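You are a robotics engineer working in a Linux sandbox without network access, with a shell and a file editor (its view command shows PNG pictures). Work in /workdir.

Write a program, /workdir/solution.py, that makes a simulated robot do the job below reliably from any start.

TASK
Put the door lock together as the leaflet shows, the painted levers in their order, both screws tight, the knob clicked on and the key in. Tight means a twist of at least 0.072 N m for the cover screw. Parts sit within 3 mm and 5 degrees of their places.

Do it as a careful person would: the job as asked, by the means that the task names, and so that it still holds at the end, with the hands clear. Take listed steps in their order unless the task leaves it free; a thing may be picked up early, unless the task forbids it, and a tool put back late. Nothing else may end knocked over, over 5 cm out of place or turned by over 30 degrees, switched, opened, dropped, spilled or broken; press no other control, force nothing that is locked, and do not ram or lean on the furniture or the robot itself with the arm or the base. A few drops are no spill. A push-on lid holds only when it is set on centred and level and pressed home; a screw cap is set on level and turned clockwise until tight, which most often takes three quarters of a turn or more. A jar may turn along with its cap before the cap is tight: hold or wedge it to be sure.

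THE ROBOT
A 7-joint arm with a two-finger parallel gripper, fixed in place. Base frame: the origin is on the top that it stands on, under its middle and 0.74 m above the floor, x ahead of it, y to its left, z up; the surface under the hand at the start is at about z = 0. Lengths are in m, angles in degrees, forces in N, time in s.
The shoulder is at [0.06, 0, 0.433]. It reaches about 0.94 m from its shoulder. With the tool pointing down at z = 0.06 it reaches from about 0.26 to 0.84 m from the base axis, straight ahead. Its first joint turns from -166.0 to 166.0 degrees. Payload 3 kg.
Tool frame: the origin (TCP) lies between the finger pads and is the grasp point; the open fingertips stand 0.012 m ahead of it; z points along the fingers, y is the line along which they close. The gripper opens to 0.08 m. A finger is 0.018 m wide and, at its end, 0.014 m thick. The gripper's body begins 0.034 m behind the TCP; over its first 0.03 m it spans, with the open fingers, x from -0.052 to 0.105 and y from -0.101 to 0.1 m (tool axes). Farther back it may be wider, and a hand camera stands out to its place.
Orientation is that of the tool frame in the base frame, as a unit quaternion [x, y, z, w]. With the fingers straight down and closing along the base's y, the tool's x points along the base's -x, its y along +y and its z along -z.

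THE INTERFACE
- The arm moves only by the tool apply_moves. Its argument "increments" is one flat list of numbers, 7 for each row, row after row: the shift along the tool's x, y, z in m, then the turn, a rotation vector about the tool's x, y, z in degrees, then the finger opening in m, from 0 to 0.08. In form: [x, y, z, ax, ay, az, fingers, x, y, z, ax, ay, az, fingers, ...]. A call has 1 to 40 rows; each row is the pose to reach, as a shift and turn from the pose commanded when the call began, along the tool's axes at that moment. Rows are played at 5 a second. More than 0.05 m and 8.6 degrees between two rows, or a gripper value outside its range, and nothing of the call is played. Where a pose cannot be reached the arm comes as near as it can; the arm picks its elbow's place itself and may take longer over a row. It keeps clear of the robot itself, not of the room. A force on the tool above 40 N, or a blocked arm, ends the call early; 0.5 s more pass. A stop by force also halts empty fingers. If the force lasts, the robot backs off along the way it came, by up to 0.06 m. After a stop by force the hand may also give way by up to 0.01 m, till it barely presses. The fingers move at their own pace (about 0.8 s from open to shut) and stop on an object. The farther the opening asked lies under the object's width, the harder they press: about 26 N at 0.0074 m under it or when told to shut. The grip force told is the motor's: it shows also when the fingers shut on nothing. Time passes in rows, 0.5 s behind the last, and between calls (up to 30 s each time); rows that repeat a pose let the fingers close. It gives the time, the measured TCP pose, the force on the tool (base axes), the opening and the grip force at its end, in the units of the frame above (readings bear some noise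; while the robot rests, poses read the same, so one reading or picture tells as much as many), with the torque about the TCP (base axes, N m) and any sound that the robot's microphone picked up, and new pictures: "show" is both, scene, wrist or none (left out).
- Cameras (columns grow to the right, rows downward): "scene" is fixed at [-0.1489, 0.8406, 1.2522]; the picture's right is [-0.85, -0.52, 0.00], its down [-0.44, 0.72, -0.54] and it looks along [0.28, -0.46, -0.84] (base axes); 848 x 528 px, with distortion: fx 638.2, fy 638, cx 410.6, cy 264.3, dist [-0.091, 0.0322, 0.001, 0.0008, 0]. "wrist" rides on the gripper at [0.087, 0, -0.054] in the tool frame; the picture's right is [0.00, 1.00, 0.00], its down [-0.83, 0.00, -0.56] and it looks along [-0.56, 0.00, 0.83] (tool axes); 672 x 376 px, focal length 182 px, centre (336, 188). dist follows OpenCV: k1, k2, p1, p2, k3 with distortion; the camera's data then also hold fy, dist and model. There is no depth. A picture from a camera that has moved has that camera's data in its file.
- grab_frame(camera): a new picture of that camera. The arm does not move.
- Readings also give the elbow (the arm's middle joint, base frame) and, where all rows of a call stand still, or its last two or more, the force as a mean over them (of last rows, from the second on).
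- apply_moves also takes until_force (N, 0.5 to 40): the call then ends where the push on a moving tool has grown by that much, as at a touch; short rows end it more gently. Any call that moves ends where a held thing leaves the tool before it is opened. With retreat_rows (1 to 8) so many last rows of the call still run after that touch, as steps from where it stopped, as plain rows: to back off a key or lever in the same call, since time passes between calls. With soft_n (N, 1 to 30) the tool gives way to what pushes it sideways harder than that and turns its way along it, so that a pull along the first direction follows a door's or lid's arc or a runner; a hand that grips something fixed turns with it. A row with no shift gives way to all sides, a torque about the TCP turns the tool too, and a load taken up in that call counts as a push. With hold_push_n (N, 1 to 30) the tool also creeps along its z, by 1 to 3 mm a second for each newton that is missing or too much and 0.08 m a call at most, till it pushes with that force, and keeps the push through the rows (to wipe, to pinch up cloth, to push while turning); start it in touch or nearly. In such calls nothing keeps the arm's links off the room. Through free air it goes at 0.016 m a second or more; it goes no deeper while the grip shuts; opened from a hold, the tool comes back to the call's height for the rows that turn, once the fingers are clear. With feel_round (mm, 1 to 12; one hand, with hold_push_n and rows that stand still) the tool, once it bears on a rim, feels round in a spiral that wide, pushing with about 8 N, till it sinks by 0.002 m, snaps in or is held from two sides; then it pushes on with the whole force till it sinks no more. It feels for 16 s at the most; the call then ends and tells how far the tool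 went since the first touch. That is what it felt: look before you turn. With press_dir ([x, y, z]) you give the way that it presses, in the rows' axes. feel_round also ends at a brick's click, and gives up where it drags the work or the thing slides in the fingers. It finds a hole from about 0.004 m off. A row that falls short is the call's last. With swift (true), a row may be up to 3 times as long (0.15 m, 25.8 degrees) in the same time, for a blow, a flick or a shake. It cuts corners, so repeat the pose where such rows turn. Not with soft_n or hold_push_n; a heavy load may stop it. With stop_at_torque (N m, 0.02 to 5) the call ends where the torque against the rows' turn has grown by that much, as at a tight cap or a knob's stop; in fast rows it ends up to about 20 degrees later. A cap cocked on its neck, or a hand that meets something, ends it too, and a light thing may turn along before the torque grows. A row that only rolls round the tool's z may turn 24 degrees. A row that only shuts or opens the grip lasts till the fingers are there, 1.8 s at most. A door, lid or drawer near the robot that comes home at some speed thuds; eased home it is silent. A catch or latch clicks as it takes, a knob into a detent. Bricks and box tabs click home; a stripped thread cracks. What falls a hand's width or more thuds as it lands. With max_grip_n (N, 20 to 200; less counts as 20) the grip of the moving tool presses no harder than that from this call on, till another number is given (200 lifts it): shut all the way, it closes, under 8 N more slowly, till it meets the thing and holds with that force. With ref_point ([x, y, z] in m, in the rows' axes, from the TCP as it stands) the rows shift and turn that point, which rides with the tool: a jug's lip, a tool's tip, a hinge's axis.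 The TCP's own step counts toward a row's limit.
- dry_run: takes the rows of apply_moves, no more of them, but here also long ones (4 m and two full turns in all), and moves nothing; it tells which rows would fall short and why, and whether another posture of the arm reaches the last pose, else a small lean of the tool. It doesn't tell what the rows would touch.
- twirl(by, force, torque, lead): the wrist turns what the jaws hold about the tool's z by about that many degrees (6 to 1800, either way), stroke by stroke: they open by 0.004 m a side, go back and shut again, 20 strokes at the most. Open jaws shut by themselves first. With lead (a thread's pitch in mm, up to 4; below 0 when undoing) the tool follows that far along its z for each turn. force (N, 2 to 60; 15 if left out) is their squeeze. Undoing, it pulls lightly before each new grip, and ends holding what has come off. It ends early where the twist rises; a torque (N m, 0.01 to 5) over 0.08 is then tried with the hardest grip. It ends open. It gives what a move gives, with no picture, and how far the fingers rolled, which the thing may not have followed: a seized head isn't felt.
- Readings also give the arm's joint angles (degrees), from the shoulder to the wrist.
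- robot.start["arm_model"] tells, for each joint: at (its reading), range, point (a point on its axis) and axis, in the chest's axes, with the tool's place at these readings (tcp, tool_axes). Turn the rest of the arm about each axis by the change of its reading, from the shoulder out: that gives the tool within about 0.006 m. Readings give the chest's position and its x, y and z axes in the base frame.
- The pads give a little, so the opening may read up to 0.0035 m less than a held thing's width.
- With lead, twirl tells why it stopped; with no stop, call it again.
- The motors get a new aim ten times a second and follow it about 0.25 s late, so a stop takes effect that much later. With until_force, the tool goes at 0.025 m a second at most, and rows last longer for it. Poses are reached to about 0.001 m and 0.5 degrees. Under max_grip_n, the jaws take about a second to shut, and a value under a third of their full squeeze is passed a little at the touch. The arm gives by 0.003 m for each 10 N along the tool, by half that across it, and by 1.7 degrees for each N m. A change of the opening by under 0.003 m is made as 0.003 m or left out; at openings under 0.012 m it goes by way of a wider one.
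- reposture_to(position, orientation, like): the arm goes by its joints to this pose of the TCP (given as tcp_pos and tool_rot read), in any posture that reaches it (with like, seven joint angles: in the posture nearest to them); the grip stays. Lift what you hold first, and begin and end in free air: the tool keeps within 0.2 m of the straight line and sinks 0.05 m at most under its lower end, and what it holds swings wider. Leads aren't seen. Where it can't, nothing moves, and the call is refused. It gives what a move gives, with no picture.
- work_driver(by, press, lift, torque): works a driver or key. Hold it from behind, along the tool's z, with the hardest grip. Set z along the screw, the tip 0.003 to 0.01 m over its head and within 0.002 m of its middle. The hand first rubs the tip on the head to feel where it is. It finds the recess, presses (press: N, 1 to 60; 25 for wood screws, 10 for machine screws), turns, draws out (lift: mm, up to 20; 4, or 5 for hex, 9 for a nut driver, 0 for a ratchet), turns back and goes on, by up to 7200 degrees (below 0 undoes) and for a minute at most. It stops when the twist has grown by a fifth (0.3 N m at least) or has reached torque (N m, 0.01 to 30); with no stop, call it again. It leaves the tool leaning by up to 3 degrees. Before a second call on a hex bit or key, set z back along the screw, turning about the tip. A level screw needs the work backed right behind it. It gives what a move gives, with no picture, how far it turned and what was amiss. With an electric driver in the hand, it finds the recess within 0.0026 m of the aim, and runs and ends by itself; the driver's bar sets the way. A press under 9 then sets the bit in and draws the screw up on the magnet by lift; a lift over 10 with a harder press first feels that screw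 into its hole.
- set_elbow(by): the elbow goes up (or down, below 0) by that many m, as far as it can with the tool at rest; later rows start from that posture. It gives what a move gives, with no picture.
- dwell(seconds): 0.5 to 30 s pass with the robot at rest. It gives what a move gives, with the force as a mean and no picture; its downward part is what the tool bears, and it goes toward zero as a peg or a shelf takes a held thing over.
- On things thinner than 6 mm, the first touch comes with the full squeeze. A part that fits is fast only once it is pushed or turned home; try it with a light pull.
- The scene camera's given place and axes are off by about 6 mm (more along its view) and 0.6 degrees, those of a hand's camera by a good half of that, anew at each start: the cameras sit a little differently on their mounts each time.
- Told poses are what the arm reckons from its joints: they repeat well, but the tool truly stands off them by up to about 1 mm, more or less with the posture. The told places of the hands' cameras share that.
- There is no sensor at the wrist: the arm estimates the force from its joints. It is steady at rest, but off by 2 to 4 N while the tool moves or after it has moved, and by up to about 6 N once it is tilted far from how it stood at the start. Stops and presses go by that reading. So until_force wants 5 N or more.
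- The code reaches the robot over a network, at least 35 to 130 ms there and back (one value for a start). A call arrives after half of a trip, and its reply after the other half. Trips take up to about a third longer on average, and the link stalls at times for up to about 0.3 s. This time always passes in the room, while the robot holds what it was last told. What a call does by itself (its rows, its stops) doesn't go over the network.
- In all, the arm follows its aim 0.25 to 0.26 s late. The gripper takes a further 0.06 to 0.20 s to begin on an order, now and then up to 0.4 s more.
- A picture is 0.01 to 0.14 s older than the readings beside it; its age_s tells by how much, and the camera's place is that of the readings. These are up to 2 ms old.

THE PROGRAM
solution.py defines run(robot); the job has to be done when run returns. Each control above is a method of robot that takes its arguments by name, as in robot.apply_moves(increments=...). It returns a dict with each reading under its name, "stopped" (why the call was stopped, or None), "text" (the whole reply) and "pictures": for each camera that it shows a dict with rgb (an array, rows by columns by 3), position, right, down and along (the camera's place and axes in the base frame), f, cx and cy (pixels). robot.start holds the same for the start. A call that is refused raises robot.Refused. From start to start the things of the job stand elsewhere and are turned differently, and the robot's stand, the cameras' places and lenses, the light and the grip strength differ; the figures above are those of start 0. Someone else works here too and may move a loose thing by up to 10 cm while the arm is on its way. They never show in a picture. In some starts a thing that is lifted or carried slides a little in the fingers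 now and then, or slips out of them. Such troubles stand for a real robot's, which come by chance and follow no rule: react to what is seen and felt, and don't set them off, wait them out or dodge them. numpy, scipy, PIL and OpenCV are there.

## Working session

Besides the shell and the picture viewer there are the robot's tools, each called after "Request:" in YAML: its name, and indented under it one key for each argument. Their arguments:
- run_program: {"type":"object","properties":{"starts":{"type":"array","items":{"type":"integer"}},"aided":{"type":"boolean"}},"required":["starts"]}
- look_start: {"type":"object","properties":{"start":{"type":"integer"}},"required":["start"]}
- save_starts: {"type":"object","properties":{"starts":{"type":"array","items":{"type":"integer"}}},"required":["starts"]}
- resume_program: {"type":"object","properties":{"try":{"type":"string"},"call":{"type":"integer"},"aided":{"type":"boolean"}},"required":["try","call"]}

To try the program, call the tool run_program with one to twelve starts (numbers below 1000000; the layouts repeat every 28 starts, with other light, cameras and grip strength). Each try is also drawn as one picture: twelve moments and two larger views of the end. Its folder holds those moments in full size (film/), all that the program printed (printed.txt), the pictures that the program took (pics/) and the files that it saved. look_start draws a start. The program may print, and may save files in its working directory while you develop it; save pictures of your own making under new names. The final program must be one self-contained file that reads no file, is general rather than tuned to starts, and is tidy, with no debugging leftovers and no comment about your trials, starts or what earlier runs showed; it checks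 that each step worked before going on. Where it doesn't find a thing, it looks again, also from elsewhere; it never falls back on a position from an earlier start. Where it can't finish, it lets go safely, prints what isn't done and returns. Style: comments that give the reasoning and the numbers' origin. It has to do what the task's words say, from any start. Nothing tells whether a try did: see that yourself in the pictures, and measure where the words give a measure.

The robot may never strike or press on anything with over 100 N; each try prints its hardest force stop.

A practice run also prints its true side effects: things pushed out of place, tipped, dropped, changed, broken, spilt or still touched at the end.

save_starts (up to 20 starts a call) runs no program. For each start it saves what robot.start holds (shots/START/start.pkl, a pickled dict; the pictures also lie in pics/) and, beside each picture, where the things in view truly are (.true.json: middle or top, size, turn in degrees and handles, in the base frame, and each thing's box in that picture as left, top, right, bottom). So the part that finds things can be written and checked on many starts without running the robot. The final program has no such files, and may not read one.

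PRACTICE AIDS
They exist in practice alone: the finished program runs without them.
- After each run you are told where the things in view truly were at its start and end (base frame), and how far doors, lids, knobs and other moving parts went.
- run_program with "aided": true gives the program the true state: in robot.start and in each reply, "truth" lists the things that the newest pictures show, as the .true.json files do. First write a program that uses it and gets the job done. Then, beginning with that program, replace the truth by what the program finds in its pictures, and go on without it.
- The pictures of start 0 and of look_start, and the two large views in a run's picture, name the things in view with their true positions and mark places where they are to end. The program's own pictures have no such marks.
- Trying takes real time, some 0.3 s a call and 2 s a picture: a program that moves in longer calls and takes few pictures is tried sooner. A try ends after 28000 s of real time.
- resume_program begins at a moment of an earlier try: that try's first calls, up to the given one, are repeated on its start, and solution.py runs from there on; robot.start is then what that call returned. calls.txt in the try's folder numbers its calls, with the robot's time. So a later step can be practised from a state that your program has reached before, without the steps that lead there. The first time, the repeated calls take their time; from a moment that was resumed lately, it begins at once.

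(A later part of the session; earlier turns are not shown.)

```bash
cd /workdir; cat src/l_job.py
```

```text
# ----------------------------------------------------------------------------
# The job
# ----------------------------------------------------------------------------

# These parts are thin and show few edges. The key leans by up to 4 degrees in its hole, so it is also sought leaning.
THIN = {'spring': [], 'key': pose(R=turn(grid([-3, 0, 3], [-3, 0, 3], [0])))}

# The job takes about 40 minutes. After this many seconds, going on is unlikely to help.
PATIENCE = 5400


class Job:
    def __init__(self, robot):
        self.arm = Arm(robot)
        self.bench = Bench(self.arm)
        self.hand = Hand(self.bench)
        self.tight, self.turned = [], dict.fromkeys(SCREWS, 0)

    def get_bearings(self):
        """Find the tall things from high above, calibrate the camera on the case, then look for the parts."""
        arm, bench = self.arm, self.bench
        views = bench.ring_of_views()
        arm.mount = mount_from_pads(views)
        for view in views:
            view.remount(arm.mount)
        bench.wood = bench_hue(views)
        for _ in range(3):
            bench.weigh(views)
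            if bench.find_fixtures():
                break
            known = 'case' in bench.poses and 'leaflet' in bench.poses
            views += bench.look_over(spread_over(bench.workplace(300), 0.06), 0.5, 2) if known else bench.ring_of_views()
        else:
            raise NotFound('the case and the things that stand round it were not all found')
        bench.unknown_height = 80
        rim = carry(bench.poses['case'], grid([-80, 0, 100], [-60, 0, 60], [RIM + 1]) * MM)
        for _ in range(3):
            mount, case, found = calibrate(bench.look_over(rim, 0.22, 6, ['case']), arm.mount, bench.poses['case'])
            if found > 0.6:
                break
        else:
            raise Setback('the camera could not be calibrated on the case')
        arm.mount = mount
        bench.note('case', THINGS['case'].levelled(case))
        bench.survey(bench.workplace(300))
        bench.unknown_height = 60
        trace('survey', six(case), {n[:6]: round(float(m), 2) for n, m in bench.merits.items()})

    def misfit(self, name, case):
        """How far a part is from its seat, as a share of what is allowed: 2 mm and 3.5 degrees.

        The task allows 3 mm and 5 degrees. The cover has to be within 1 mm for the screws to pass,
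        and level: caught on the follower's hub, it slopes by 1.2 degrees or more.
        """
        thing = THINGS[name]
        offsets = inv(case @ STEPS[name].seat @ thing.twins) @ thing.upright_twin(self.bench.poses[name])
        if name == 'cover':
            holes = level(POSTS, 0) * MM
            return max(length((carry(offsets[0], holes) - holes) * [1, 1, 0.5]).max() / MM, tilt_of(offsets[0]) / 0.72)
        angle = tilt_of(offsets[0]) if thing.spins == 2 else length(turn_of(offsets)).min()
        shift = spot(offsets[0], thing.middle) - thing.middle
        if name == 'key':
            # Once down in its hole, the key leans as far as that lets it; fitting it again would not change this.
            return max(length(shift * [0.3, 0.3, 0.6]) / (2 * MM), tilt_of(offsets[0]) / 9, abs(yaw_of(offsets[0])) / 4)
        # A screw may be partly turned in, and the spring rolls from side to side in its groove.
        shift *= [1, 0.5 if name == 'spring' else 1, name not in SCREWS or shift[2] > 0]
        return max(length(shift) / (2 * MM), angle / 3.5)

    def check_seat(self, name, case):
        """On the way out, look from two places whether the part sits."""
        arm, bench, hand = self.arm, self.bench, self.hand
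        arm.move(hand.way_out.pop(0), 8 * MM)
        views = [arm.look()]
        hand.leave()
        sidesteps = pose(rot(2, yaw_of(arm.T) + np.array([180, 130, 230, 90, 270])) @ X * 0.06) @ arm.aim
        for T in sidesteps[hand_room(sidesteps, arm.opening, bench.blocks() + STAND) > 2.9 * MM][:1]:
            arm.line(T)
        views.append(arm.look())
        # For the knob, the snap has told more than a picture can.
        return self.sits(name, case, views) or name == 'knob'

    def sits(self, name, case, views):
        """Whether the pictures, in which the case has that pose, show the part in its seat."""
        bench, thing = self.bench, THINGS[name]
        spread = [1.5, 1.5, 0.5, 0.5, 0.5, 0.01 if thing.spins == 2 else 3]
        T, found = max((fit(thing, bench.poses[name] @ play, views, spread, None, bench.others(name))
                        for play in [at(), *THIN.get(name, ())]), key=second)
        bench.note(name, bench.poses['case'] @ inv(case) @ T)
        trace('check', name, found, self.misfit(name, bench.poses['case']), six(inv(case @ STEPS[name].seat) @ T), T)
        return found > (0.3 if name in THIN else 0.5) and self.misfit(name, bench.poses['case']) < 1

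    def advance(self, name, waiting=(), reserved=()):
        """One move toward having a part in the lock, or out of the way of those waiting. Tells whether it is in."""
        bench, hand = self.bench, self.hand
        bench.locate(name)
        if not waiting and self.misfit(name, bench.poses['case']) < 1.25:
            return True
        planner = Planner(bench, name, reserved)
        blockers = [other for other in planner.lying_on() if other not in waiting]
        if not blockers:
            plan, places = planner.next_move(hand.failures, bool(waiting))
            if plan is None and not waiting and self.misfit(name, bench.poses['case']) < 2:
                print(f'The {name} is in its seat, but may be a little off; the hand cannot get at it.')
                return True
            if plan is None:
                raise Setback(f'the hand cannot get at the {name}')
            trace('plan', name, plan.cost, plan.width / MM, plan.opening / MM, plan.in_the_way, places and places[0].in_lock, six(inv(planner.T) @ plan.path[0] @ pose(R=FINGERS_DOWN)))
            blockers = [other for other in plan.in_the_way if other not in waiting]
            reserved = [*reserved, *planner.ground(plan)]
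        if blockers:
            return self.advance(blockers[0], (*waiting, name), reserved)
        if places is None:
            hand.slide(name, plan)
            return False
        hand.take(name, plan, places[0].in_lock)
        hand.watch()
        return self.set_down(planner, places)

    def set_down(self, planner, places):
        """Bring the held part to one of the places. Tells whether it now sits in the lock."""
        hand, name = self.hand, self.hand.name
        for _ in range(3):
            setting = planner.setting(inv(hand.hold), hand.width, places)
            if not (setting and hand.carry_to(setting)):
                continue
            if not setting.place.in_lock:
                hand.lay_down(setting)
                return False
            case = hand.insert(setting)
            if case is not None:
                return self.check_seat(name, case)
            if name not in ('keep', 'key'):
                raise Setback(f'the {name} would not go into its seat')
            # From above, these two look much the same either way round.
            hand.hold = hand.first_hold = hand.hold @ at(yaw=180)
        raise Setback(f'the {name} cannot be set down as it is held')

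    def free_hand(self):
        """After a setback: back out, and lay down on the bench whatever is still held."""
        hand = self.hand
        for _ in range(3):
            try:
                hand.leave()
                if not hand.holding():
                    self.arm.line(raised(self.arm.aim, max(112 - self.arm.T[2, 3] / MM, 0)))
                    return
                self.bench.guesses[hand.name] = self.arm.T @ hand.hold
                planner = Planner(self.bench, hand.name)
                places = planner.free_places(planner.stances() + [(60, planner.T[:3, :3])])
                setting = planner.setting(inv(hand.hold), hand.width, places)
                if setting and hand.carry_to(setting):
                    hand.lay_down(setting)
            except Setback as setback:
                print(f'While freeing the hand: {setback}.')
        if hand.holding():
            hand.way_out = [self.arm.aim]
            self.arm.feel(raised(self.arm.aim, -self.arm.aim[2, 3] / MM), step=4 * MM)
            hand.let_go(self.arm.T @ hand.hold)
            hand.leave()

    def persist(self, action, name, tries):
        """Repeat an action until it reports success."""
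        setbacks = 0
        for _ in range(3 * tries):
            if self.arm.reply['clock'] > PATIENCE:
                raise Setback('the job has taken too long')
            try:
                if action(name):
                    return
            except Setback as setback:
                print(f'{name}: {setback}.')
                self.free_hand()
                setbacks += 3 if isinstance(setback, NotFound) else 1
                if setbacks >= tries:
                    break
        raise Setback(f'no way on with the {name}')

    def straddle(self, name):
        """Set the open fingers down on the cover, to either side of a screw's head."""
        arm, bench, hand = self.arm, self.bench, self.hand
        grip, planner = at(z=10) @ pose(FINGERTIP * Z, FINGERS_DOWN), Planner(bench, name)
        setting = planner.setting(grip, 20 * MM, planner.seats())
        if setting is None:
            raise Setback(f'the hand cannot get at the {name}')
        tool = setting.place.T @ grip
        hand.enter(setting.posture, [tool, tool_pose(setting.posture)], 20 * MM)
        hand.way_out = [arm.aim]
        arm.move(raised(tool, 22))
        case, _ = fit(THINGS['case'], bench.poses['case'], [arm.look()], CASE_SPREAD, None, bench.others('case'), 3)
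        tool = case @ inv(bench.poses['case']) @ tool
        arm.feel(raised(tool, -7))
        trace('straddle', name, (arm.T - tool)[:3, 3] / MM, arm.T[2, 3] / MM, bool(arm.stopped))
        return arm.T[2, 3] < tool[2, 3]

    def turn_in(self, name):
        """Turn the straddled screw in by its head, to 0.1 N m (0.072 is asked). Tells whether it came tight."""
        arm, cover = self.arm, self.arm.T[2, 3] / MM
        lowest, clear = 1.1, 0.5
        for _ in range(14):
            # The head sinks by 4.5 mm in six turns, and then gives a hold only within about 1.5 mm of the cover.
            # The height is set anew for each call; the token lead only makes the call tell why it stopped.
            turned = self.turned[name]
            height = cover + max(4.3 - turned / 550, lowest)
            arm.play([raised(arm.aim, height - arm.T[2, 3] / MM)] * 2, max(arm.width, 15 * MM))
            self.turned[name] += arm.twirl(by=540 if turned < 2000 else 180, torque=0.1, lead=0.05)
            trace('twirl', name, self.turned[name], height - cover, arm.T[2, 3] / MM - cover, arm.width / MM, arm.reply['clock'], arm.stopped)
            height = arm.T[2, 3] / MM - cover
            if arm.width < 3 * MM:
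                break
            if 'torque asked' not in str(arm.stopped):
                # Past six turns the fingers must be slipping on the head. Here they turn freely, so they can go lower.
                if self.turned[name] > 2300:
                    lowest, clear = max(lowest - 0.3, -0.4), min(clear, height - 0.4)
            elif height < clear:
                # Fingertips that rub on the cover also raise the twist, so this stop does not count.
                lowest += 0.3
            elif self.turned[name] > 1400:
                return True
            else:
                # Stiff so early, the screw has not seated but jammed: it is undone for a new start.
                self.turned[name] -= abs(arm.twirl(by=-360, lead=-0.8))
        return False

    def tighten(self, name):
        """Tighten a screw that stands in its hole. If it will not come tight, see whether it is still there."""
        arm, hand = self.arm, self.hand
        tight = self.straddle(name) and self.turn_in(name)
        arm.set_fingers(20 * MM)
        hand.way_out = [raised(arm.T, 20), raised(arm.T, 60)]
        hand.leave()
        if not tight:
            self.look_again([name])
            raise Setback(f'the {name} did not come tight')
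        self.bench.note(name, raised(self.bench.poses['case'] @ STEPS[name].seat, -4.5))
        return True

    def fit_part(self, name):
        self.hand.failures = []
        self.persist(self.advance, name, 8)
        self.bench.fitted.append(name)
        trace('FITTED', name)

    def look_again(self, names):
        """See that later work has not knocked these parts out of their seats, and put back any that it has."""
        bench = self.bench
        points = np.array([bench.middle(name) * [1, 1, 0] + 50 * MM * Z for name in names])
        views = bench.look_over(points, 0.18, 3, PARTS + ['case'], 50)
        case, _ = fit(THINGS['case'], bench.poses['case'], views, CASE_SPREAD, None, bench.others('case'), 3)
        for name in names:
            seated = bench.poses.setdefault(name, bench.poses['case'] @ STEPS[name].seat)
            if not self.sits(name, case, views):
                bench.fitted.remove(name)
                try:
                    self.fit_part(name)
                except Setback:
                    print(f'The {name} was seen in its seat, but may have left it since.')
                    bench.note(name, seated)
                    bench.fitted.append(name)

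    def assemble(self):
        self.get_bearings()
        for name in STEPS:
            if name == 'cover':
                self.look_again(['follower', LEVERS[-1], 'snib', 'spring', 'latch bolt'])
            self.fit_part(name)
            # The cover would turn along with a single screw, so both go in before either is tightened.
            for screw in SCREWS if name == SCREWS[-1] else ():
                self.persist(self.tighten, screw, 3)
                self.tight.append(screw)
        self.look_again(['keep', 'key'])


def run(robot):
    job = Job(robot)
    try:
        job.assemble()
    except Exception as setback:  # Whatever has gone wrong, the hand must not be left holding a part.
        job.free_hand()
        left = [f'fit the {name}' for name in STEPS if name not in job.bench.fitted]
        left += [f'tighten the {name}' for name in SCREWS if name not in job.tight]
        print(f'Stopped: {setback}. Not done: {", ".join(left)}.')
    else:
        print('The lock is put together.')
```

```bash
cd /workdir; cat src/j_plans.py
```

```text
# ----------------------------------------------------------------------------
# Planning how to take a part up and set it down
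# ----------------------------------------------------------------------------

# path: the tool's poses from the part out to free air. posture: the arm's at the path's far end.
Taking = namedtuple('Taking', 'cost path posture width opening in_the_way')
# path: from the part out to free air, where the slide begins. A width of 0 is for fingers that stay open.
Slide = namedtuple('Slide', Taking._fields + ('shift',))
Place = namedtuple('Place', 'cost T drop in_lock')
Setting = namedtuple('Setting', 'cost place drop posture')

# The hand can lean far with its camera on top (over 0), but only a little the other way.
PITCHES = (0, 15, -15, -25, 30, 38, 45, 52, 60, 70, 78)


def hand_room(tools, opening, blocks, half_width=9):
    """The least distance from the fingers, or 2 mm short of that from the hand's body, to the blocks."""
    skin = finger_skin(round(opening, 4), half_width)
    return np.minimum(gap(carry(tools, skin[:, :3]), skin[:, 3], blocks, 3 * MM),
                      gap(carry(tools, PALM_SPHERES[:, :3]), PALM_SPHERES[:, 3], blocks, 5 * MM) - 2 * MM)


def leaning(R, pitch, depth):
    """The tool pitched about its y, and set so that the fingertips' lower corners are a depth past the origin."""
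    inset = depth / (np.cos(np.radians(pitch)) + abs(np.sin(np.radians(pitch))))
    return pose(R=R @ rot(1, pitch)) @ pose([np.sign(pitch) * (9 * MM - inset), 0, inset - FINGERTIP])


def within_pads(tool, points, width):
    """How far each point lies inside the space between the pads."""
    x, y, z = carry(inv(tool), points).T
    return np.minimum(np.minimum(9 * MM - np.abs(x), FINGERTIP - z), width / 2 + 2 * MM - np.abs(y))


def grasps(name, T, choice=None):
    """(cost, tool pose, width) for each pinch, either way round and at several pitches."""
    step, bite = STEPS[name], (0.5 if name in LEVERS else 1.3) * MM
    downs = [-T[:3, 2]] * int(tilt_of(T) < 50) + [-Z] * int(tilt_of(T) > 8)
    for pinch, side, down in product(choice or step.pinches, (1, -1), downs):
        y = side * T[:3, :3] @ pinch.across
        if abs(y[2]) < 0.6:
            y = unit(y * [1, 1, 0]) if abs(y[2]) < 0.2 and tilt_of(T) > 50 else y
            x = unit(np.cross(y, down))
            for pitch in PITCHES:
                tool = pose(spot(T, pinch.point)) @ leaning(np.c_[x, y, np.cross(x, y)], pitch, pinch.depth)
                if within_pads(tool, carry(T, THINGS[name].surface[0]), pinch.width).max() < bite:
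                    continue
                # A thin part is held by the corners of the pads alone if the hand leans.
                lean = (180 - tilt_of(inv(T) @ tool)) * (1.5 if name in LEVERS + ['cover'] and tilt_of(T) < 50 else 0.4)
                awkward = max(pitch - 60, 0) + 20 * abs(y[2]) - 4 * tool[:3, 0] @ T[:3, :3] @ step.facing
                yield pinch.cost + lean + awkward, tool, pinch.width


def grabs(thing, T, rng, count=12000):
    """Makeshift grasps at random spots and angles, to get a part out of a corner where no proper one fits."""
    points, normals = carry(T, thing.surface[0]), thing.surface[1] @ T[:3, :3].T
    turns = rot(2, rng.uniform(0, 360, count)) @ FINGERS_DOWN @ rot(0, rng.laplace(0, 4, count))
    for target, R in zip(rng.choice(carry(T, thing.inner), count), turns):
        pitch = rng.uniform(-30, 62)
        tool = pose(target) @ leaning(R, pitch, rng.uniform(1.5, 6) * MM)
        y, inside = carry(inv(tool), points)[:, 1], within_pads(tool, points, 1)
        # Each pad needs a face to bear on that is within 40 degrees of square, even if the aim is 2 mm off.
        squareness = normals @ tool[:3, 1] * (inside > 2 * MM)
        if min(squareness.max(), -squareness.min()) > 0.77:
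            low, high = y[inside > 0].min(), y[inside > 0].max()
            bite = y[squareness > 0.77].max() - y[squareness < -0.77].min()
            cost = (94 - 0.3 * tilt_of(inv(T) @ tool) + 40 * (2 - np.ptp(squareness)) + 1500 * (high - low - bite)
                    + 300 * length(target - spot(T, thing.centre)))
            if high - low < min(bite + 8 * MM, 0.06):
                yield cost, tool @ pose((low + high) / 2 * Y), high - low


def cheapest(plans, count):
    """The best of the first few plans, which come roughly in order of cost."""
    return min(islice(filter(None, plans), count), key=first, default=None)


class Planner:
    """Plans for one part, among the other things as they lie now."""

    def __init__(self, bench, name, reserved=()):
        self.bench, self.arm, self.name, self.thing, self.reserved = bench, bench.arm, name, THINGS[name], list(reserved)
        self.T, self.blocks = bench.guesses[name], bench.blocks(name) + STAND
        self.outline = self.thing.samples[0][:150]
        movable = [other for other in bench.loose() if other not in (name, *PINS)]
        self.neighbours = {other: THINGS[other].blocks(bench.poses[other]) for other in movable}
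        self.fixed = bench.blocks(name, *movable) + STAND

        # Is something tall near enough to be in the way of the hand's body, and which way leads away from it?
        self.middle, ways = bench.middle(name), rot(2, np.arange(0, 360, 10)) @ X
        self.tall, over = [b for b in self.fixed if b.bounds[5] > 0.09], self.middle * [1, 1, 0] + 0.085 * Z
        self.cramped = gap(over[None], 0, self.tall, 1) < 0.14 or length((over - SHOULDER)[:2]) > 0.73
        self.out = ways[sum(gap((over + far * ways)[:, None], 0, self.tall, 1) for far in (0.03, 0.06, 0.1)).argmax()]

    def next_move(self, failures, clearing):
        """The plan that gets the part farthest: into the lock, else to a free place, else slid into the open.

        Gives the plan and the places that it is meant for.
        """
        proper = list(grasps(self.name, self.T))
        if self.name == 'cover':
            # It is too heavy for the corners of the pads.
            proper = [grasp for grasp in proper if tilt_of(inv(self.T) @ grasp[1]) > 160]
        spare = list(grasps(self.name, self.T, SHIFTING_PINCHES[self.name])) if self.name in SHIFTING_PINCHES else []
        free, found = self.free_places(self.stances()), [(np.inf, None, None)]

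        def consider(options, places, shifting, extra):
            if places and min(found, key=first)[0] > extra + 30 * shifting + 10:
                plan = self.taking(options, places, failures, shifting)
                found.extend([(plan.cost + extra, plan, places)] if plan else [])

        for shifting in (False, True):
            consider(proper, [] if clearing else self.seats(), shifting, 0)
            consider(proper + spare, free, shifting, 45)
        if min(found, key=first)[0] > 60:
            makeshift = list(grabs(self.thing, self.T, self.arm.rng)) if min(found, key=first)[0] > 110 else []
            slide = self.sliding(makeshift, failures, self.slides(False))
            found.extend([(slide.cost + (50 if self.thing.radius > 0.04 else 120), slide, None)] if slide else [])
            if self.name != 'cover':
                consider(makeshift, free, True, 45)
                if tilt_of(self.T) > 40:
                    consider(proper + makeshift, self.free_places([(45, self.T[:3, :3])]), True, 100)
            if len(found) == 1:
                return self.sliding(makeshift, failures, self.slides(True)), None
        return min(found, key=first)[1:]

    def ground(self, plan):
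        """The stretch of the bench that a plan needs free."""
        shift = plan.shift if isinstance(plan, Slide) else (plan.path[-1] - plan.path[0])[:3, 3]
        return [around(self.middle + share * shift, self.thing.radius / MM) for share in np.linspace(0, 1, 6)]

    def lying_on(self):
        """The parts that lifting this one would lift too."""
        found, heights = [], np.array([2, 3.5, 5, 7, 9, 12, 15, 20])
        for other, blocks in self.neighbours.items():
            thing, T = THINGS[other], self.bench.poses[other]
            rising = gap(carry(raised(self.T, heights), self.thing.inner[:200]), 0, blocks, MM)
            sinking = gap(carry(raised(T, -heights), thing.inner[:200]), 0, self.thing.blocks(self.T), MM)
            if min(rising.min(), sinking.min()) < -0.9 * MM:
                found.append(other)
        return sorted(found, key=lambda other: -self.bench.middle(other)[2])

    def seats(self):
        step = STEPS[self.name]
        return [Place(0, T, step.drop, True) for T in self.bench.poses['case'] @ step.seat @ step.aside @ self.thing.twins]

    def stances(self):
        """(cost, rotation) of the ways to put the part down.

        Close over the bench, the hand can turn a part over by little more than 80 degrees. So one that is
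        not upright may be let go leaning, if it will fall upright, or onto a side as a step on the way.
        """
        thing, T, found = self.thing, self.T, [(0, UPRIGHT)] * (self.name not in PINS)
        if tilt_of(T) > 40 or not found:
            for axis in SIDES[[0, 1, 3, 4]] if abs(T[2, 2]) > 0.8 else [unit(np.cross(T[2, :3], Z))]:
                leans, rest = turn(np.outer(np.arange(181), axis)), np.arange(181)
                heights = np.pad(thing.poise(leans), 1, constant_values=1)
                for _ in leans:
                    rest += np.argmin([heights[rest], heights[rest + 1], heights[rest + 2]], 0) - 1
                for angle in {*range(15, 170, 15), *rest} - {0}:
                    outcome = angle if angle in rest else rest[angle + 10]
                    if outcome < tilt_of(T) - 30 or tilt_of(T) < 40:
                        found.append((5 + outcome / 3.5 + abs(angle - outcome) / 4, leans[angle]))
            # On one of its sides, the latch bolt offers no hold for rolling it over. It can be stood on its tail instead.
            found += [(50, rot(1, -90))] * (self.name == 'latch bolt')
        if self.name == 'key':
            # The key can stand on the rim of its bow, but is better taken up from lying flat: it is let go leaning.
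            found = [(30 + roll / 10, rot(1, side) @ rot(2, way * roll)) for side in (90, -90)
                     for way, roll in ((0, 0), (1, 70), (-1, 70))]
        return found

    def free_places(self, stances):
        """Places on the bare bench within easy reach."""
        bench, thing = self.bench, self.thing
        points = spread_over(bench.workplace(180), 0.02)
        room = gap(points[:, None], 0, self.blocks[1:] + self.reserved, 0.2) - thing.radius
        depth, reach = carry(inv(bench.frame()), points)[:, 1], length((points - SHOULDER)[:, :2])
        cost = (20 * length(points - self.middle) + 300 * np.maximum(0.08 - room, 0)
                + 300 * (0.13 - gap(points[:, None] + 0.065 * Z, 0, self.tall, 0.13))
                + 200 * np.maximum(np.abs(reach - 0.52) - 0.13, 0) + 500 * np.maximum(-0.46 - depth, 0))
        cost[(room < 0.02) | (depth < thing.radius - 0.54) | (np.abs(reach - 0.52) > 0.23)] = np.inf
        places = []
        for _ in range(3):
            best = cost.argmin()
            for (extra, R), yaw in product(stances, range(0, 360, 45) if np.isfinite(cost[best]) else []):
                T = pose(points[best], rot(2, yaw) @ R) @ pose(-thing.middle)
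                # The wrist cannot point the fingers back at the robot, so the top of a lying part should not face away.
                extra += (extra >= 30) * 25 * abs(T[:3, 2] @ unit(points[best]) + 0.3)
                places.append(Place(0.3 * cost[best] + extra, raised(T, -thing.foot(T) / MM), 6, False))
            cost[length(points - points[best]) < 0.1] = np.inf
        return places

    def setting(self, grip, width, places):
        """How to bring the part to one of the places; grip is the tool's pose in the part's frame."""

        def plan(place):
            tool, drops = place.T @ grip, np.arange(0, place.drop + 0.1, 0.5)
            top = max(88 - self.thing.foot(place.T) / MM, STEPS[self.name].hover + 25)
            if hand_room(raised(tool, np.linspace(place.drop, top, 6)), width + 2 * MM, self.blocks).min() < -0.2 * MM:
                return None
            drop = drops[(hand_room(raised(tool, drops), width + 2 * MM, self.blocks) >= -0.2 * MM).argmax()]
            posture = self.arm.posture_for(raised(tool, np.linspace(drop, top, 3)), self.blocks)
            return posture and Setting(place.cost + 1.5 * drop + 0.04 * posture[1], place, drop, posture[0])

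        turning = length(turn_of(inv(self.arm.T) @ [place.T for place in places] @ grip)) if places else []
        options = [(place.cost + angle / 100, place.T @ grip, place) for place, angle in zip(places, turning)]
        return cheapest((plan(place) for _, _, place in self.ranked(options, [], self.blocks)), 8)

    def clear_path(self, path, opening, blocks):
        """Whether the hand gets through with the part. What the part touches now is its support."""
        tools = along(path, 12 * MM)
        if hand_room(tools, opening, blocks, 10).min() < 0:
            return False
        points = carry(tools @ inv(path[0]) @ self.T, self.outline)
        apart = [b for b in nearby(blocks, points.reshape(-1, 3), 0) if gap(points[0], 0, [b]) > 0]
        return gap(points + 2 * MM * Z, 0, apart).min() > -MM and gap(points, 0, STAND[:1]).min() > 4 * MM

    def to_free_air(self, tool):
        return raised(tool, max(112 - tool[2, 3] / MM, 15))

    def taking(self, options, places, failures, shifting):
        """A grasp that also suits one of the places. With shifting, other parts may be in its way."""
        blocks, out = nearby(self.fixed if shifting else self.blocks, self.middle[None], 0.4), self.out
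        tight = blocks + self.thing.blocks(self.T)

        def plan(cost, tool, width):
            spare = next((s for s in (14, 9, 5) if hand_room(tool, width + (s + 1.5) * MM, tight, 9.7) >= 0), None)
            if spare is None:
                return None
            opening, up = width + spare * MM, unit(Z - tool[:3, 1] * tool[2, 1])
            for detour, way in enumerate((40 * up, -70 * tool[:3, 2], 70 * out + 12 * Z, 150 * out + 20 * Z)):
                path = [tool, pose(way * MM) @ tool, self.to_free_air(pose(way * MM) @ tool)]
                if abs(way @ tool[:3, 1]) > 3:
                    # The fingers have to be off the part before the hand goes sideways.
                    path = [tool, *(pose(14 * MM * up) @ np.array(path))]
                if self.clear_path(path, opening, blocks):
                    posture = self.arm.posture_for(along(path, 0.04), self.fixed)
                    setting = posture and self.setting(inv(self.T) @ tool, width, places)
                    if not setting:
                        return None
                    others = [other for other, own in self.neighbours.items() if shifting and not (
                        self.clear_path(path, opening + 1.5 * MM, own) and hand_room(tool, width, own) > 0)]
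                    cost += (14 - spare) ** 2 / 6 + 5 * detour + 0.04 * posture[1] + setting.cost + 30 * len(others)
                    return Taking(cost, path, posture[0], width, opening, others)
            return None

        roomy = (grasp for grasp in self.ranked(options, failures, tight)
                 if hand_room(grasp[1], grasp[2] + 1.5 * MM, tight, 9.7) >= 0 and len(postures(grasp[1])))
        return cheapest((plan(*grasp) for grasp in islice(roomy, 150)), 6)

    def ranked(self, options, failures, blocks):
        """The options (cost, tool pose, ...) that leave room for the hand's body; those like earlier failures last."""
        options = list(options)
        tools = np.array([option[1] for option in options]).reshape(-1, 4, 4)
        room = gap(carry(tools, PALM_SPHERES[:, :3]), PALM_SPHERES[:, 3], blocks, 5 * MM)
        extra = 15 - gap(carry(tools, PALM_SPHERES[:, :3]), PALM_SPHERES[:, 3], STAND, 15 * MM) / MM
        for failure in failures:
            way = inv(failure) @ tools
            extra += 40 * (length(way[:, :3, 3]) < 15 * MM) * np.maximum(1 - length(turn_of(way)) / 40, 0)
        fitting = (room > 2 * MM) & within_reach(tools)
        return sorted(((options[i][0] + extra[i], *options[i][1:]) for i in np.flatnonzero(fitting)), key=first)

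    def slides(self, to_bare_bench):
        """The level shifts after which the part is easier to grasp: (cost, shift, parts in the way), the best first."""
        cells = grid(*[np.arange(-30, 31)] * 2, [0])
        shifts, points = cells * 10 * MM, carry(raised(self.T, 2), self.outline)
        tools = [tool for _, tool, _ in sorted(grasps(self.name, self.T), key=first)[:2]]
        tools = pose(shifts)[:, None] @ (tools or [pose(self.middle, FINGERS_DOWN)])
        # Here the plate counts as a wall, so that it also matters how far the hand would reach into it.
        walls = self.tall + [block(STAND[0].T, *np.outer([-1, 1], STAND[0].half / MM + 500 * Z))]
        room = gap(carry(tools, PALM_SPHERES[:, :3]), PALM_SPHERES[:, 3], walls, 15 * MM).max(1) / MM
        reach = length((tools[:, 0, :3, 3] - SHOULDER)[:, :2]) / MM
        trouble = 15 - room + 60 * (room < 6) + np.maximum(np.abs(reach - 480) - 250, 0)

        def met(blocks, margin):
            return gap(points + shifts[:, None], 0, blocks) < min(margin, gap(points, 0, blocks) - 0.5 * MM)

        barred = met(self.fixed[1:], 5 * MM) | (carry(inv(self.bench.frame()) @ pose(shifts), points)[..., 1].min(1) < -0.56)
        foot = self.thing.foot(self.T)
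        if to_bare_bench:
            trouble += 2 * (30 - np.maximum(gap(points - foot * Z + shifts[:, None], 0, self.fixed[1:], 0.03) / MM, 0))
        elif foot > 4 * MM:
            # The part lies up on something, and should not slide off it, least of all off something high.
            borne = (gap((points - 3 * MM * Z + shifts[:, None])[..., None, :], 0, self.blocks[1:]) < 1.5 * MM).sum(1)
            trouble += max(40, 5 * foot / MM - 40) * (borne < 0.7 * borne[len(cells) // 2])
        # A place from which a second slide leads on to a good one is also a gain.
        onward = np.where(barred, 1e3, trouble + 15)
        for _ in range(40):
            onward = np.where(barred, 1e3, np.minimum(onward, cv2.erode(onward.reshape(61, 61), None).ravel() + 1.5))
        trouble = np.minimum(trouble, onward)
        ways = (np.multiply.outer(np.linspace(0, 1, 40), cells).round() @ [61, 1, 0]).astype(int) + len(cells) // 2
        hits = {other: met(blocks, 22 * MM if self.name in LEVERS else 6 * MM)[ways].any(0)
                for other, blocks in self.neighbours.items()}
        costs = 0.5 * trouble + 40 * length(shifts) + sum((25 if other in SCREWS else 12) * hits[other] for other in hits)
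        useful = ~barred[ways].any(0) & (trouble < trouble[len(cells) // 2] - 8)
        return [(costs[i], shifts[i], [other for other in hits if hits[other][i]]) for i in np.argsort(costs) if useful[i]]

    def purchases(self, makeshift):
        """Ways to get a purchase on the part: (cost, tool pose, width, opening, the one way that it pushes, if so)."""
        T, thing = self.T, self.thing
        for (cost, tool, width), spare in product(grasps(self.name, T, SLIDING_PINCHES.get(self.name)), (10, 5)):
            yield 0.2 * cost + 10 - spare, tool, width, width + spare * MM, None

        # Wide open, the hand may stand to one side; the fingers sweep the part to the middle as they shut.
        for (cost, tool, width), side in product(makeshift, (0, 1, -1)):
            aside = side * (34 * MM - width / 2)
            yield 0.5 * cost + 500 * abs(aside), tool @ pose(aside * Y), width, width + 10 * MM + 2 * abs(aside), None

        # Two fingertips behind one side of the part push it straight, if its centre is between them.
        # Where there is no room for that, the hand is opened wide and rolled, and the lower fingertip pushes alone.
        corners, centre = carry(T, thing.corners), spot(T, thing.centre)
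        for way in (unit(side * [1, 1, 0]) for side in SIDES @ T[:3, :3].T if abs(side[2]) < 0.5):
            behind = centre * [1, 1, 0] + way * ((corners - centre) @ way).min() + Z * max(thing.foot(T) - 2 * MM, MM)
            stands = [(0, 14, 0), (-47, 70, 15), (47, 70, -15)]
            stands += [(-15, 22, 0), (15, 22, 0)] * int(np.ptp(corners @ np.cross(way, Z)) > 0.09)
            for side, pitch, (aside, opening, roll) in product((1, -1), PITCHES, np.array(stands) * [MM, MM, 1]):
                R = np.c_[side * way, side * np.cross(way, Z), -Z] @ rot(0, roll)
                tools = pose(behind - np.outer(np.arange(3, 40, 2) * MM, way)) @ leaning(R, pitch, 0) @ pose(aside * Y)
                for tool in tools[hand_room(tools, opening, thing.blocks(T)) > 2.5 * MM][:1]:
                    yield 15 + 0.15 * abs(pitch) + 300 * abs(aside), tool, 0, opening, way

        # With the hand rolled, the outer corner of one fingertip is its lowest point.
        for yaw, pitch, roll in product(range(0, 360, 20) if self.name in HOLES else (), (-20, 30, 45), (-16, 16)):
            R, tips = rot(2, yaw) @ FINGERS_DOWN @ rot(1, pitch) @ rot(0, roll), grid([-9, 9], [-49, 49], [12]) * MM
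            tool = pose(spot(T, np.array(HOLES[self.name]) * MM), R) @ pose(-tips[(tips @ R[2]).argmin()])
            yield 400 * thing.radius + 0.15 * abs(pitch), tool, 0, 70 * MM, None

    def sliding(self, makeshift, failures, slides):
        """A way to slide a part that the hand cannot lift from where it is into the open."""
        fixed = nearby(self.fixed, self.middle[None], 0.5)

        def plan(cost, tool, width, opening, way):
            own = self.thing.blocks(raised(self.T, 0 if width else -3))
            height = np.ptp(carry(self.T, self.thing.corners)[:, 2]) / MM
            over = raised(tool, 0 if width else min(height + 6, 10 if way is None else 60))
            low, back = between(tool, over, [0.3])[0], pose(-70 * MM * Z)
            paths = [[tool, corner, outside, self.to_free_air(outside)][bool(width):]
                     for corner, outside in ((over, raised(over, 40)), (over, over @ back), (low, low @ back))]
            room, path = max(((min(hand_room(along(path, 12 * MM), opening, fixed + own).min(), MM), path)
                              for path in paths), key=first)
            if room < 0:
                return None
            suitable = (slide for slide in slides if way is None or unit(slide[1]) @ way > 0.985)
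            for extra, shift, others in islice(suitable, 0, 60, 2 if way is None else 1):
                whole = along([*(pose(shift) @ np.array(path[::-1])), *path], 15 * MM)
                if hand_room(whole, opening, fixed).min() >= 0:
                    posture = self.arm.posture_for([*whole[::3], whole[-1]], self.fixed)
                    if posture:
                        met = [other for other, blocks in self.neighbours.items()
                               if other not in others and hand_room(whole, opening, blocks).min() < 0]
                        cost += extra + 0.04 * posture[1] + 12 * len(met)
                        return Slide(cost, path, posture[0], width, opening, others + met, shift)
            return None

        options = self.ranked(self.purchases(makeshift), failures, fixed) if slides else []
        reachable = (option for option in options
                     if hand_room(option[1], option[3], fixed) >= 0 and len(postures(option[1])))
        return cheapest((plan(*option) for option in islice(reachable, 150)), 6)
```

```bash
cd /workdir; cat src/k_hand.py
```

```text
# ----------------------------------------------------------------------------
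# Handling one part: taking, carrying, fitting, sliding
# ----------------------------------------------------------------------------

# Offsets (along the tool's x and y) at which a seat may truly be, and the odds of each;
# the slanting camera tells x worst.
OFFSETS = grid(*[np.arange(-3.2, 3.3, 0.2)] * 2, [0]) * MM
ODDS = (1 + length(OFFSETS / MM / [1.6, 1.2, 1]) ** 2) ** -2.5

# The case is screwed down, yet it seems to shift by this much (mm, degrees) with the arm's posture.
CASE_SPREAD = [1, 1, 0.7, 0.02, 0.02, 0.3]


def likeliest_offset(misses):
    """Where to try next, after tries (offset, height reached) that missed. The parts have 0.3 to 0.7 mm of play."""
    odds = ODDS.copy()
    for offset, _ in misses:
        odds *= 1 - 0.85 * np.exp(-(length(OFFSETS - offset) / (0.7 * MM)) ** 2)
    # Tries that got deeper than others were past a first rim, and so nearly right.
    deeper = [offset for offset, height in misses if all(height < other + 1.3 for _, other in misses)]
    if len(deeper) < len(misses):
        odds *= 0.05 + np.exp(-(length(OFFSETS - np.mean(deeper, 0)) / (1.2 * MM)) ** 2)
    return OFFSETS[odds.argmax()]


class Hand:
    def __init__(self, bench):
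        self.bench, self.arm = bench, bench.arm
        self.name, self.hold, self.first_hold, self.width = None, None, None, 0
        self.way_out, self.failures = [], []

    def enter(self, posture, path, opening=None):
        """Go to the outer end of a path, if the controller will follow it in from there."""
        self.arm.travel(posture, self.bench.air_blocks())
        if opening is not None:
            self.arm.set_fingers(opening)
        if not self.arm.can_follow(path[::-1]):
            raise NoWay('the arm would come too near its own body')

    def leave(self):
        """Back out to free air, the first stretch slowly."""
        way, self.way_out = self.way_out, []
        for number, T in enumerate(way):
            self.arm.line(T, 0.03 if number else 8 * MM)
            if self.arm.stopped and not self.holding():
                self.arm.line(T)

    def holding(self):
        """The fingers shut all the way once a part has left them. A lost part is next sought under the hand."""
        if self.name and 1.2 * MM < self.arm.width < self.width - 4 * MM:
            self.arm.set_fingers(0)
            self.width = self.arm.width
        if self.name and self.arm.width <= 1.2 * MM:
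            T = self.arm.T @ self.hold
            self.bench.guesses[self.name] = raised(T, FLOOR + 5 - THINGS[self.name].foot(T) / MM)
            self.name, self.arm.load = None, np.zeros((0, 4))
        return self.name is not None

    def check_hold(self):
        if not self.holding():
            raise Setback('the part slipped out of the fingers')

    def set_hold(self, hold):
        self.hold = hold
        self.arm.load = np.c_[carry(self.hold, THINGS[self.name].samples[0][:60]), np.full(60, 2 * MM)]

    def approach(self, name, plan):
        """Bring the open fingers to the part. Gives the part's pose, as seen on the way, and the tool's that suits it."""
        arm, bench, thing, T = self.arm, self.bench, THINGS[name], self.bench.poses[name]
        doubted = any(length((failure - plan.path[0])[:3, 3]) < 15 * MM for failure in self.failures)
        self.failures.append(plan.path[0])
        self.enter(plan.posture, plan.path, plan.opening)
        for number in range(len(plan.path) - 2, 0, -1):
            self.way_out = plan.path[number + 1:]
            arm.move(plan.path[number])
        self.way_out = plan.path[1:]

        # A last look from this posture takes out the arm's own error, and shows if the part has been moved meanwhile.
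        spread = [1.5, 1.5, 0.2, 0.1, 0.1, 0.01 if thing.spins == 2 and tilt_of(T) < 50 else 2]
        T, found = fit(thing, T, [arm.look()], spread, None, bench.others(name), 3)
        trace('standoff', name, found, T)
        if found < 0.22 and not doubted:
            raise Setback(f'the {name} is no longer where it was')

        # Where the fingertips have to go right down to what the part lies on, they feel for it.
        tool = T @ inv(bench.poses[name]) @ plan.path[0]
        deeper = 2 * (hand_room(raised(tool, -0.8), plan.opening, bench.blocks(name)) < 0)
        arm.feel(between(tool, arm.aim, [0.15])[0], 8, 4 * MM) or arm.feel(raised(tool, -deeper))
        trace('down', name, six(inv(tool) @ arm.T), deeper, bool(arm.stopped))
        if length((arm.T - tool)[:3, 3]) > 2.8 * MM:
            raise Setback(f'the fingers met something beside the {name}')
        return T, tool

    def shut_on(self, name, plan, exact):
        """The opening reads up to 3.5 mm under a part's width. In a makeshift grasp the part may turn, and so get narrower."""
        arm = self.arm
        arm.play([arm.aim] * 6, 0, max_grip_n=60)
        view = arm.look()
        trace('shut', name, arm.width / MM, plan.width / MM, arm.reply['grip_force'])
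        if not max(exact * plan.width - 4.5 * MM, 1.5 * MM) < arm.width < plan.width + (2.5 if exact else 6) * MM:
            arm.set_fingers(plan.opening)
            raise Setback(f'the fingers did not shut on the {name}')
        return view

    def take(self, name, plan, exact):
        arm, bench, thing = self.arm, self.bench, THINGS[name]
        T, tool = self.approach(name, plan)
        view = self.shut_on(name, plan, exact)

        # The pads have centred and squared the part; its height is still that of its support.
        T = pose(view.tool[:3, 1] * (inv(tool) @ view.tool)[1, 3]) @ T
        spread = [1.5, 1.5, 0.1, 0.5, 0.5, 0.01 if thing.spins == 2 and tilt_of(T) < 50 else 3]
        T, found = fit(thing, T, [view], spread, None, bench.others(name), 3)
        trace('held', name, found, T)
        self.name, self.width = name, np.clip(plan.width - MM, arm.width, arm.width + 2.5 * MM)
        self.set_hold(inv(view.tool) @ T)
        self.first_hold = self.hold
        bench.forget(name)
        self.way_out = [pose((corner - plan.path[0])[:3, 3]) @ arm.aim for corner in plan.path[1:]]
        if name in PINS:
            self.draw_out(view)
        self.failures.pop()
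        self.leave()
        self.check_hold()

    def draw_out(self, view):
        """A pin that is drawn askew can jam in the light pin block and lift it. It is then put back for another try."""
        arm, holder, spread, start = self.arm, THINGS['pin block'], [2, 2, 0.3, 0.3, 0.3, 2], self.arm.aim
        T, found = fit(holder, self.bench.guesses['pin block'], [view], spread)
        arm.move(between(start, self.way_out[0], [0.5])[0], 8 * MM)
        after = fit(holder, T, [arm.look()], spread)[1]
        trace('draw', found, after)
        if found > 0.5 and after < 0.6 * found:
            arm.feel(start)
            self.let_go(arm.T @ self.hold)
            raise Setback('the pin block came up too')

    def slide(self, name, plan):
        """Slide a part along the bench. The cover, the heaviest, takes about 5 N; more means that it has met something."""
        arm, shift = self.arm, pose(plan.shift)
        T, _ = self.approach(name, plan)
        if not arm.can_follow(shift @ np.array(plan.path)):
            raise NoWay('the arm would come too near its own body')
        if plan.width:
            self.shut_on(name, plan, False)
        start = raised(arm.T, 1 if plan.width else 0)
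        arm.play([start])
        arm.feel(shift @ start, 18, 8 * MM)
        trace('slid', name, plan.shift / MM, (arm.T - start)[:3, 3] / MM, bool(arm.stopped), arm.force)
        if length((arm.T - shift @ start)[:3, 3]) < 5 * MM:
            self.failures.pop()
        shift = pose((arm.T - start)[:3, 3] * [1, 1, 0])
        self.bench.note(name, shift @ T)
        arm.set_fingers(plan.opening)
        self.way_out = [shift @ corner for corner in plan.path[1:]]
        self.leave()

    def likeness(self, view, hold, shown=None, reach=1.2):
        """The share of the held part's edges found. Those that run the way of a slide fit anyway, so they count for little."""
        thing, T = THINGS[self.name], view.tool @ hold
        shown = view.edge_points(thing, T) if shown is None else shown
        if not len(shown):
            return 0
        match = Match(view, thing, T, shown, reach)
        telling = np.abs(match.slopes[:, 2]) + 0.2
        return telling @ match.support / (telling @ match.extent + 2)

    def read_hold(self, view):
        """The hold that suits the picture if the part has not slid, and one that suits it clearly better, if any."""
        thing, tool = THINGS[self.name], view.tool
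        # One picture cannot tell a shift along the sight line. A part slides downward between
        # the pads and pivots on them, so every change is put down to those two motions.
        x = unit(np.cross(tool[2, :3], Y))
        frame = pose(8 * MM * Z, np.c_[x, Y, np.cross(x, Y)])
        twist, swing = 0.01 if thing.spins == 2 else 1, thing.radius / (4 * MM)

        def refined(hold, spread, reach):
            return inv(tool) @ fit(thing, tool @ hold, [view], spread, tool @ frame, reach=reach)[0]

        def credit(hold):
            """A slide has to fit clearly better, the more so if it goes against the part's weight or turns it far."""
            slide = inv(frame) @ hold @ inv(self.hold) @ frame
            return (self.likeness(view, hold) - 0.15 - 0.15 * max(-slide[2, 3] / MM, 0)
                    - 0.03 * np.clip(length(turn_of(slide)) - 5, 0, 5))

        # The first hold stays in the running, as an earlier picture may have been misread.
        kept = max((refined(hold, [0.05, 0.3, 0.6, 0.2, 0.5, twist], 2.5) for hold in (self.hold, self.first_hold)),
                   key=lambda hold: self.likeness(view, hold))
        slides = grid([0], [0], np.arange(-3, 14), [0], 3 * np.arange(-(swing // 3), swing // 3 + 1), [0])
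        shown, holds = view.edge_points(thing, tool @ self.hold), frame @ nudge(slides) @ inv(frame) @ self.hold
        holds = sorted(holds, key=lambda hold: self.likeness(view, hold, shown, 2))[-6:]
        # The size of a large part in the picture does tell its distance.
        spread = [1 if thing.radius > 0.04 else 0.15, 0.3, 1, 0.5, swing / 4, twist]
        slid = max((refined(hold, spread, 3) for hold in holds), key=credit)
        # A screw is mostly hidden by the fingers, and has no room to slide.
        found = self.likeness(view, kept)
        plain = credit(slid) > max(found + 0.1, 0.5 * (found > 0.25)) and self.name not in SCREWS
        return kept, slid if plain else None

    def watch(self, may_rise=True):
        """Look at the part in the fingers, where it may have slid; gives the picture."""
        arm = self.arm
        view = arm.look()
        self.check_hold()
        kept, slid = self.read_hold(view)
        if slid is not None and may_rise:
            # Edges behind the part can mimic a slide, but they move in the picture when the hand does.
            arm.line(raised(arm.aim, 20))
            again = arm.look()
            arm.line(view.tool)
            self.check_hold()
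            trace('doubt', self.name, self.likeness(view, kept), self.likeness(view, slid), self.likeness(again, kept), self.likeness(again, slid), view.tool @ slid)
            if self.likeness(again, slid) < self.likeness(again, kept) + 0.1:
                slid = None
        trace('watch', self.name, self.likeness(view, kept), slid is not None, six((kept if slid is None else slid) @ inv(self.hold)), view.tool @ (kept if slid is None else slid))
        self.set_hold(kept if slid is None else slid)
        return view

    def let_go(self, T):
        """Open by 3 mm, which is all the room there is in the case, and note the part as lying at T."""
        name, arm = self.name, self.arm
        arm.set_fingers(self.width + 3.5 * MM)
        self.name, arm.load = None, np.zeros((0, 4))
        self.bench.note(name, T)

    def carry_to(self, setting):
        """Carry the part to the free air over a place; tells whether the arm found a way."""
        try:
            self.enter(setting.posture, [raised(setting.place.T @ inv(self.hold), setting.drop), tool_pose(setting.posture)])
        except NoWay:
            self.arm.refused.append(setting.posture)
            return False
        finally:
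            self.check_hold()
        self.way_out = [self.arm.aim]
        return True

    def lay_down(self, setting):
        arm, place = self.arm, setting.place.T
        arm.move(raised(place @ inv(self.hold), 25))
        self.watch()
        arm.feel(raised(place @ inv(self.hold), -3), step=2.5 * MM)
        self.check_hold()
        self.let_go(arm.T @ self.hold)
        arm.set_fingers(self.width + 12 * MM)
        # A part that was let go leaning may have fallen against the hand, which therefore leaves along its fingers.
        back = arm.aim @ pose(-40 * MM * Z)
        if hand_room(raised(back, [0, 30, 60]), arm.opening, self.bench.blocks() + STAND).min() > 0:
            self.way_out = [back, raised(back, 60)]
        self.leave()

    def sight(self, case):
        """Where the case is, as seen in the same picture as the held part."""
        view = self.watch()
        others = self.bench.others('case') + [(THINGS[self.name], view.tool @ self.hold)]
        case, found = fit(THINGS['case'], case, [view], CASE_SPREAD, None, others, 3)
        trace('sight', found, six(inv(self.bench.poses['case']) @ case))
        return case

    def peck(self, goal, drop, enough, misses):
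        """Lower the part to the drop height at a few spots round the goal. Tells whether it got low enough at one."""
        arm, axes = self.arm, rot(2, yaw_of(goal))
        for lift in (0, 3, 3, 3, 3):
            aim = pose(axes @ likeliest_offset(misses)) @ goal
            over = raised(aim, (arm.T - goal)[2, 3] / MM + lift)
            arm.play([raised(arm.T, lift), *rows_between(raised(arm.T, lift), over), over])
            arm.feel(raised(aim, drop - 1.5))
            self.check_hold()
            offset = axes.T @ (arm.T - goal)[:3, 3]
            trace('peck', self.name, axes.T @ (aim - goal)[:3, 3] / MM, offset / MM, drop, bool(arm.stopped), arm.T @ self.hold)
            if offset[2] / MM < enough:
                return True
            misses.append((offset * [1, 1, 0], offset[2] / MM))
        return False

    def push_home(self):
        """A push fit takes up to 24 N, for which the arm gives by 7 mm. It is home once it has been heard to snap."""
        arm = self.arm
        if 'snap' in arm.heard():
            return True
        arm.feel(raised(arm.T, -16), 30)
        trace('pushed', arm.stopped, arm.heard())
        return 'snap' in arm.heard()

    def guided_seat(self, place):
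        """The seat in the case's frame, moved halfway to where the part that it has to meet was seen."""
        case, guide = self.bench.poses['case'], STEPS[self.name].guide
        seat = inv(case) @ place
        if guide not in self.bench.fitted:
            return seat
        shifts = inv(case) @ self.bench.poses[guide] @ inv(STEPS[guide].seat @ THINGS[guide].twins)
        halfway = between(seat, shifts[length(turn_of(shifts)).argmin()] @ seat, [0.5])[0]
        return pose([*halfway[:2, 3], seat[2, 3]], halfway[:3, :3])

    def settle(self, seat, enough):
        """Finish a part's way down, and tell whether it may be let go."""
        arm, corners = self.arm, THINGS[self.name].corners
        if self.name == 'knob':
            return self.push_home()
        if self.name == 'spring':
            # Past its abutment, it is moved up to it, to leave room for the latch bolt.
            arm.feel(pose(-2.5 * MM * self.bench.poses['case'][:3, 0]) @ arm.aim)
        # The hand also gets down where the part has caught at one end and tipped in the fingers.
        T = self.watch(may_rise=False).tool @ self.hold
        return (carry(T, corners) - carry(seat, corners))[:, 2].max() / MM < enough + 1.5

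    def insert(self, setting):
        """Lower the part into its seat and let go. Gives the case's pose as seen from there; None if it won't go in."""
        arm, bench, step = self.arm, self.bench, STEPS[self.name]
        case, seat, misses = bench.poses['case'], self.guided_seat(setting.place.T), []
        arm.move(raised(case @ seat @ inv(self.hold), step.hover + 16))
        case = self.sight(case)
        for round_ in range(4):
            arm.move(raised(case @ seat @ inv(self.hold), step.hover), 5 * MM)
            case = self.sight(case)
            goal = case @ seat @ inv(self.hold)

            # Unless it meets something, the hand goes as deep as if the part had not slid.
            slid = max((case @ seat @ inv(self.first_hold) - goal)[2, 3] / -MM, 0)
            drops = np.arange(-slid, step.drop + 1.1, 0.5)
            free = hand_room(raised(goal, drops), self.width, bench.blocks() + STAND) > -0.5 * MM
            if not free.any():
                raise Setback(f'the {self.name} has slid too far in the fingers')
            drop = drops[free.argmax()]
            enough = max(drop, setting.drop) + step.slack + 0.3 * round_

            # A part that keeps stopping short, well past the first rim, may have slid unseen. It is let go and looked at.
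            lowest = min((height for _, height in misses), default=step.hover)
            if round_ == 3 and lowest < min(step.hover - 9, 16):
                enough = max(enough, lowest + 1)
            if self.peck(goal, drop, enough, misses) and self.settle(case @ seat, enough):
                self.way_out = [raised(arm.T, 35), raised(arm.T, max(112 - arm.T[2, 3] / MM, 60))]
                self.let_go(case @ step.seat)
                return case
            arm.move(raised(arm.T, max(step.hover - (arm.T - goal)[2, 3] / MM, 0)), 5 * MM)
        self.leave()
        return None
```

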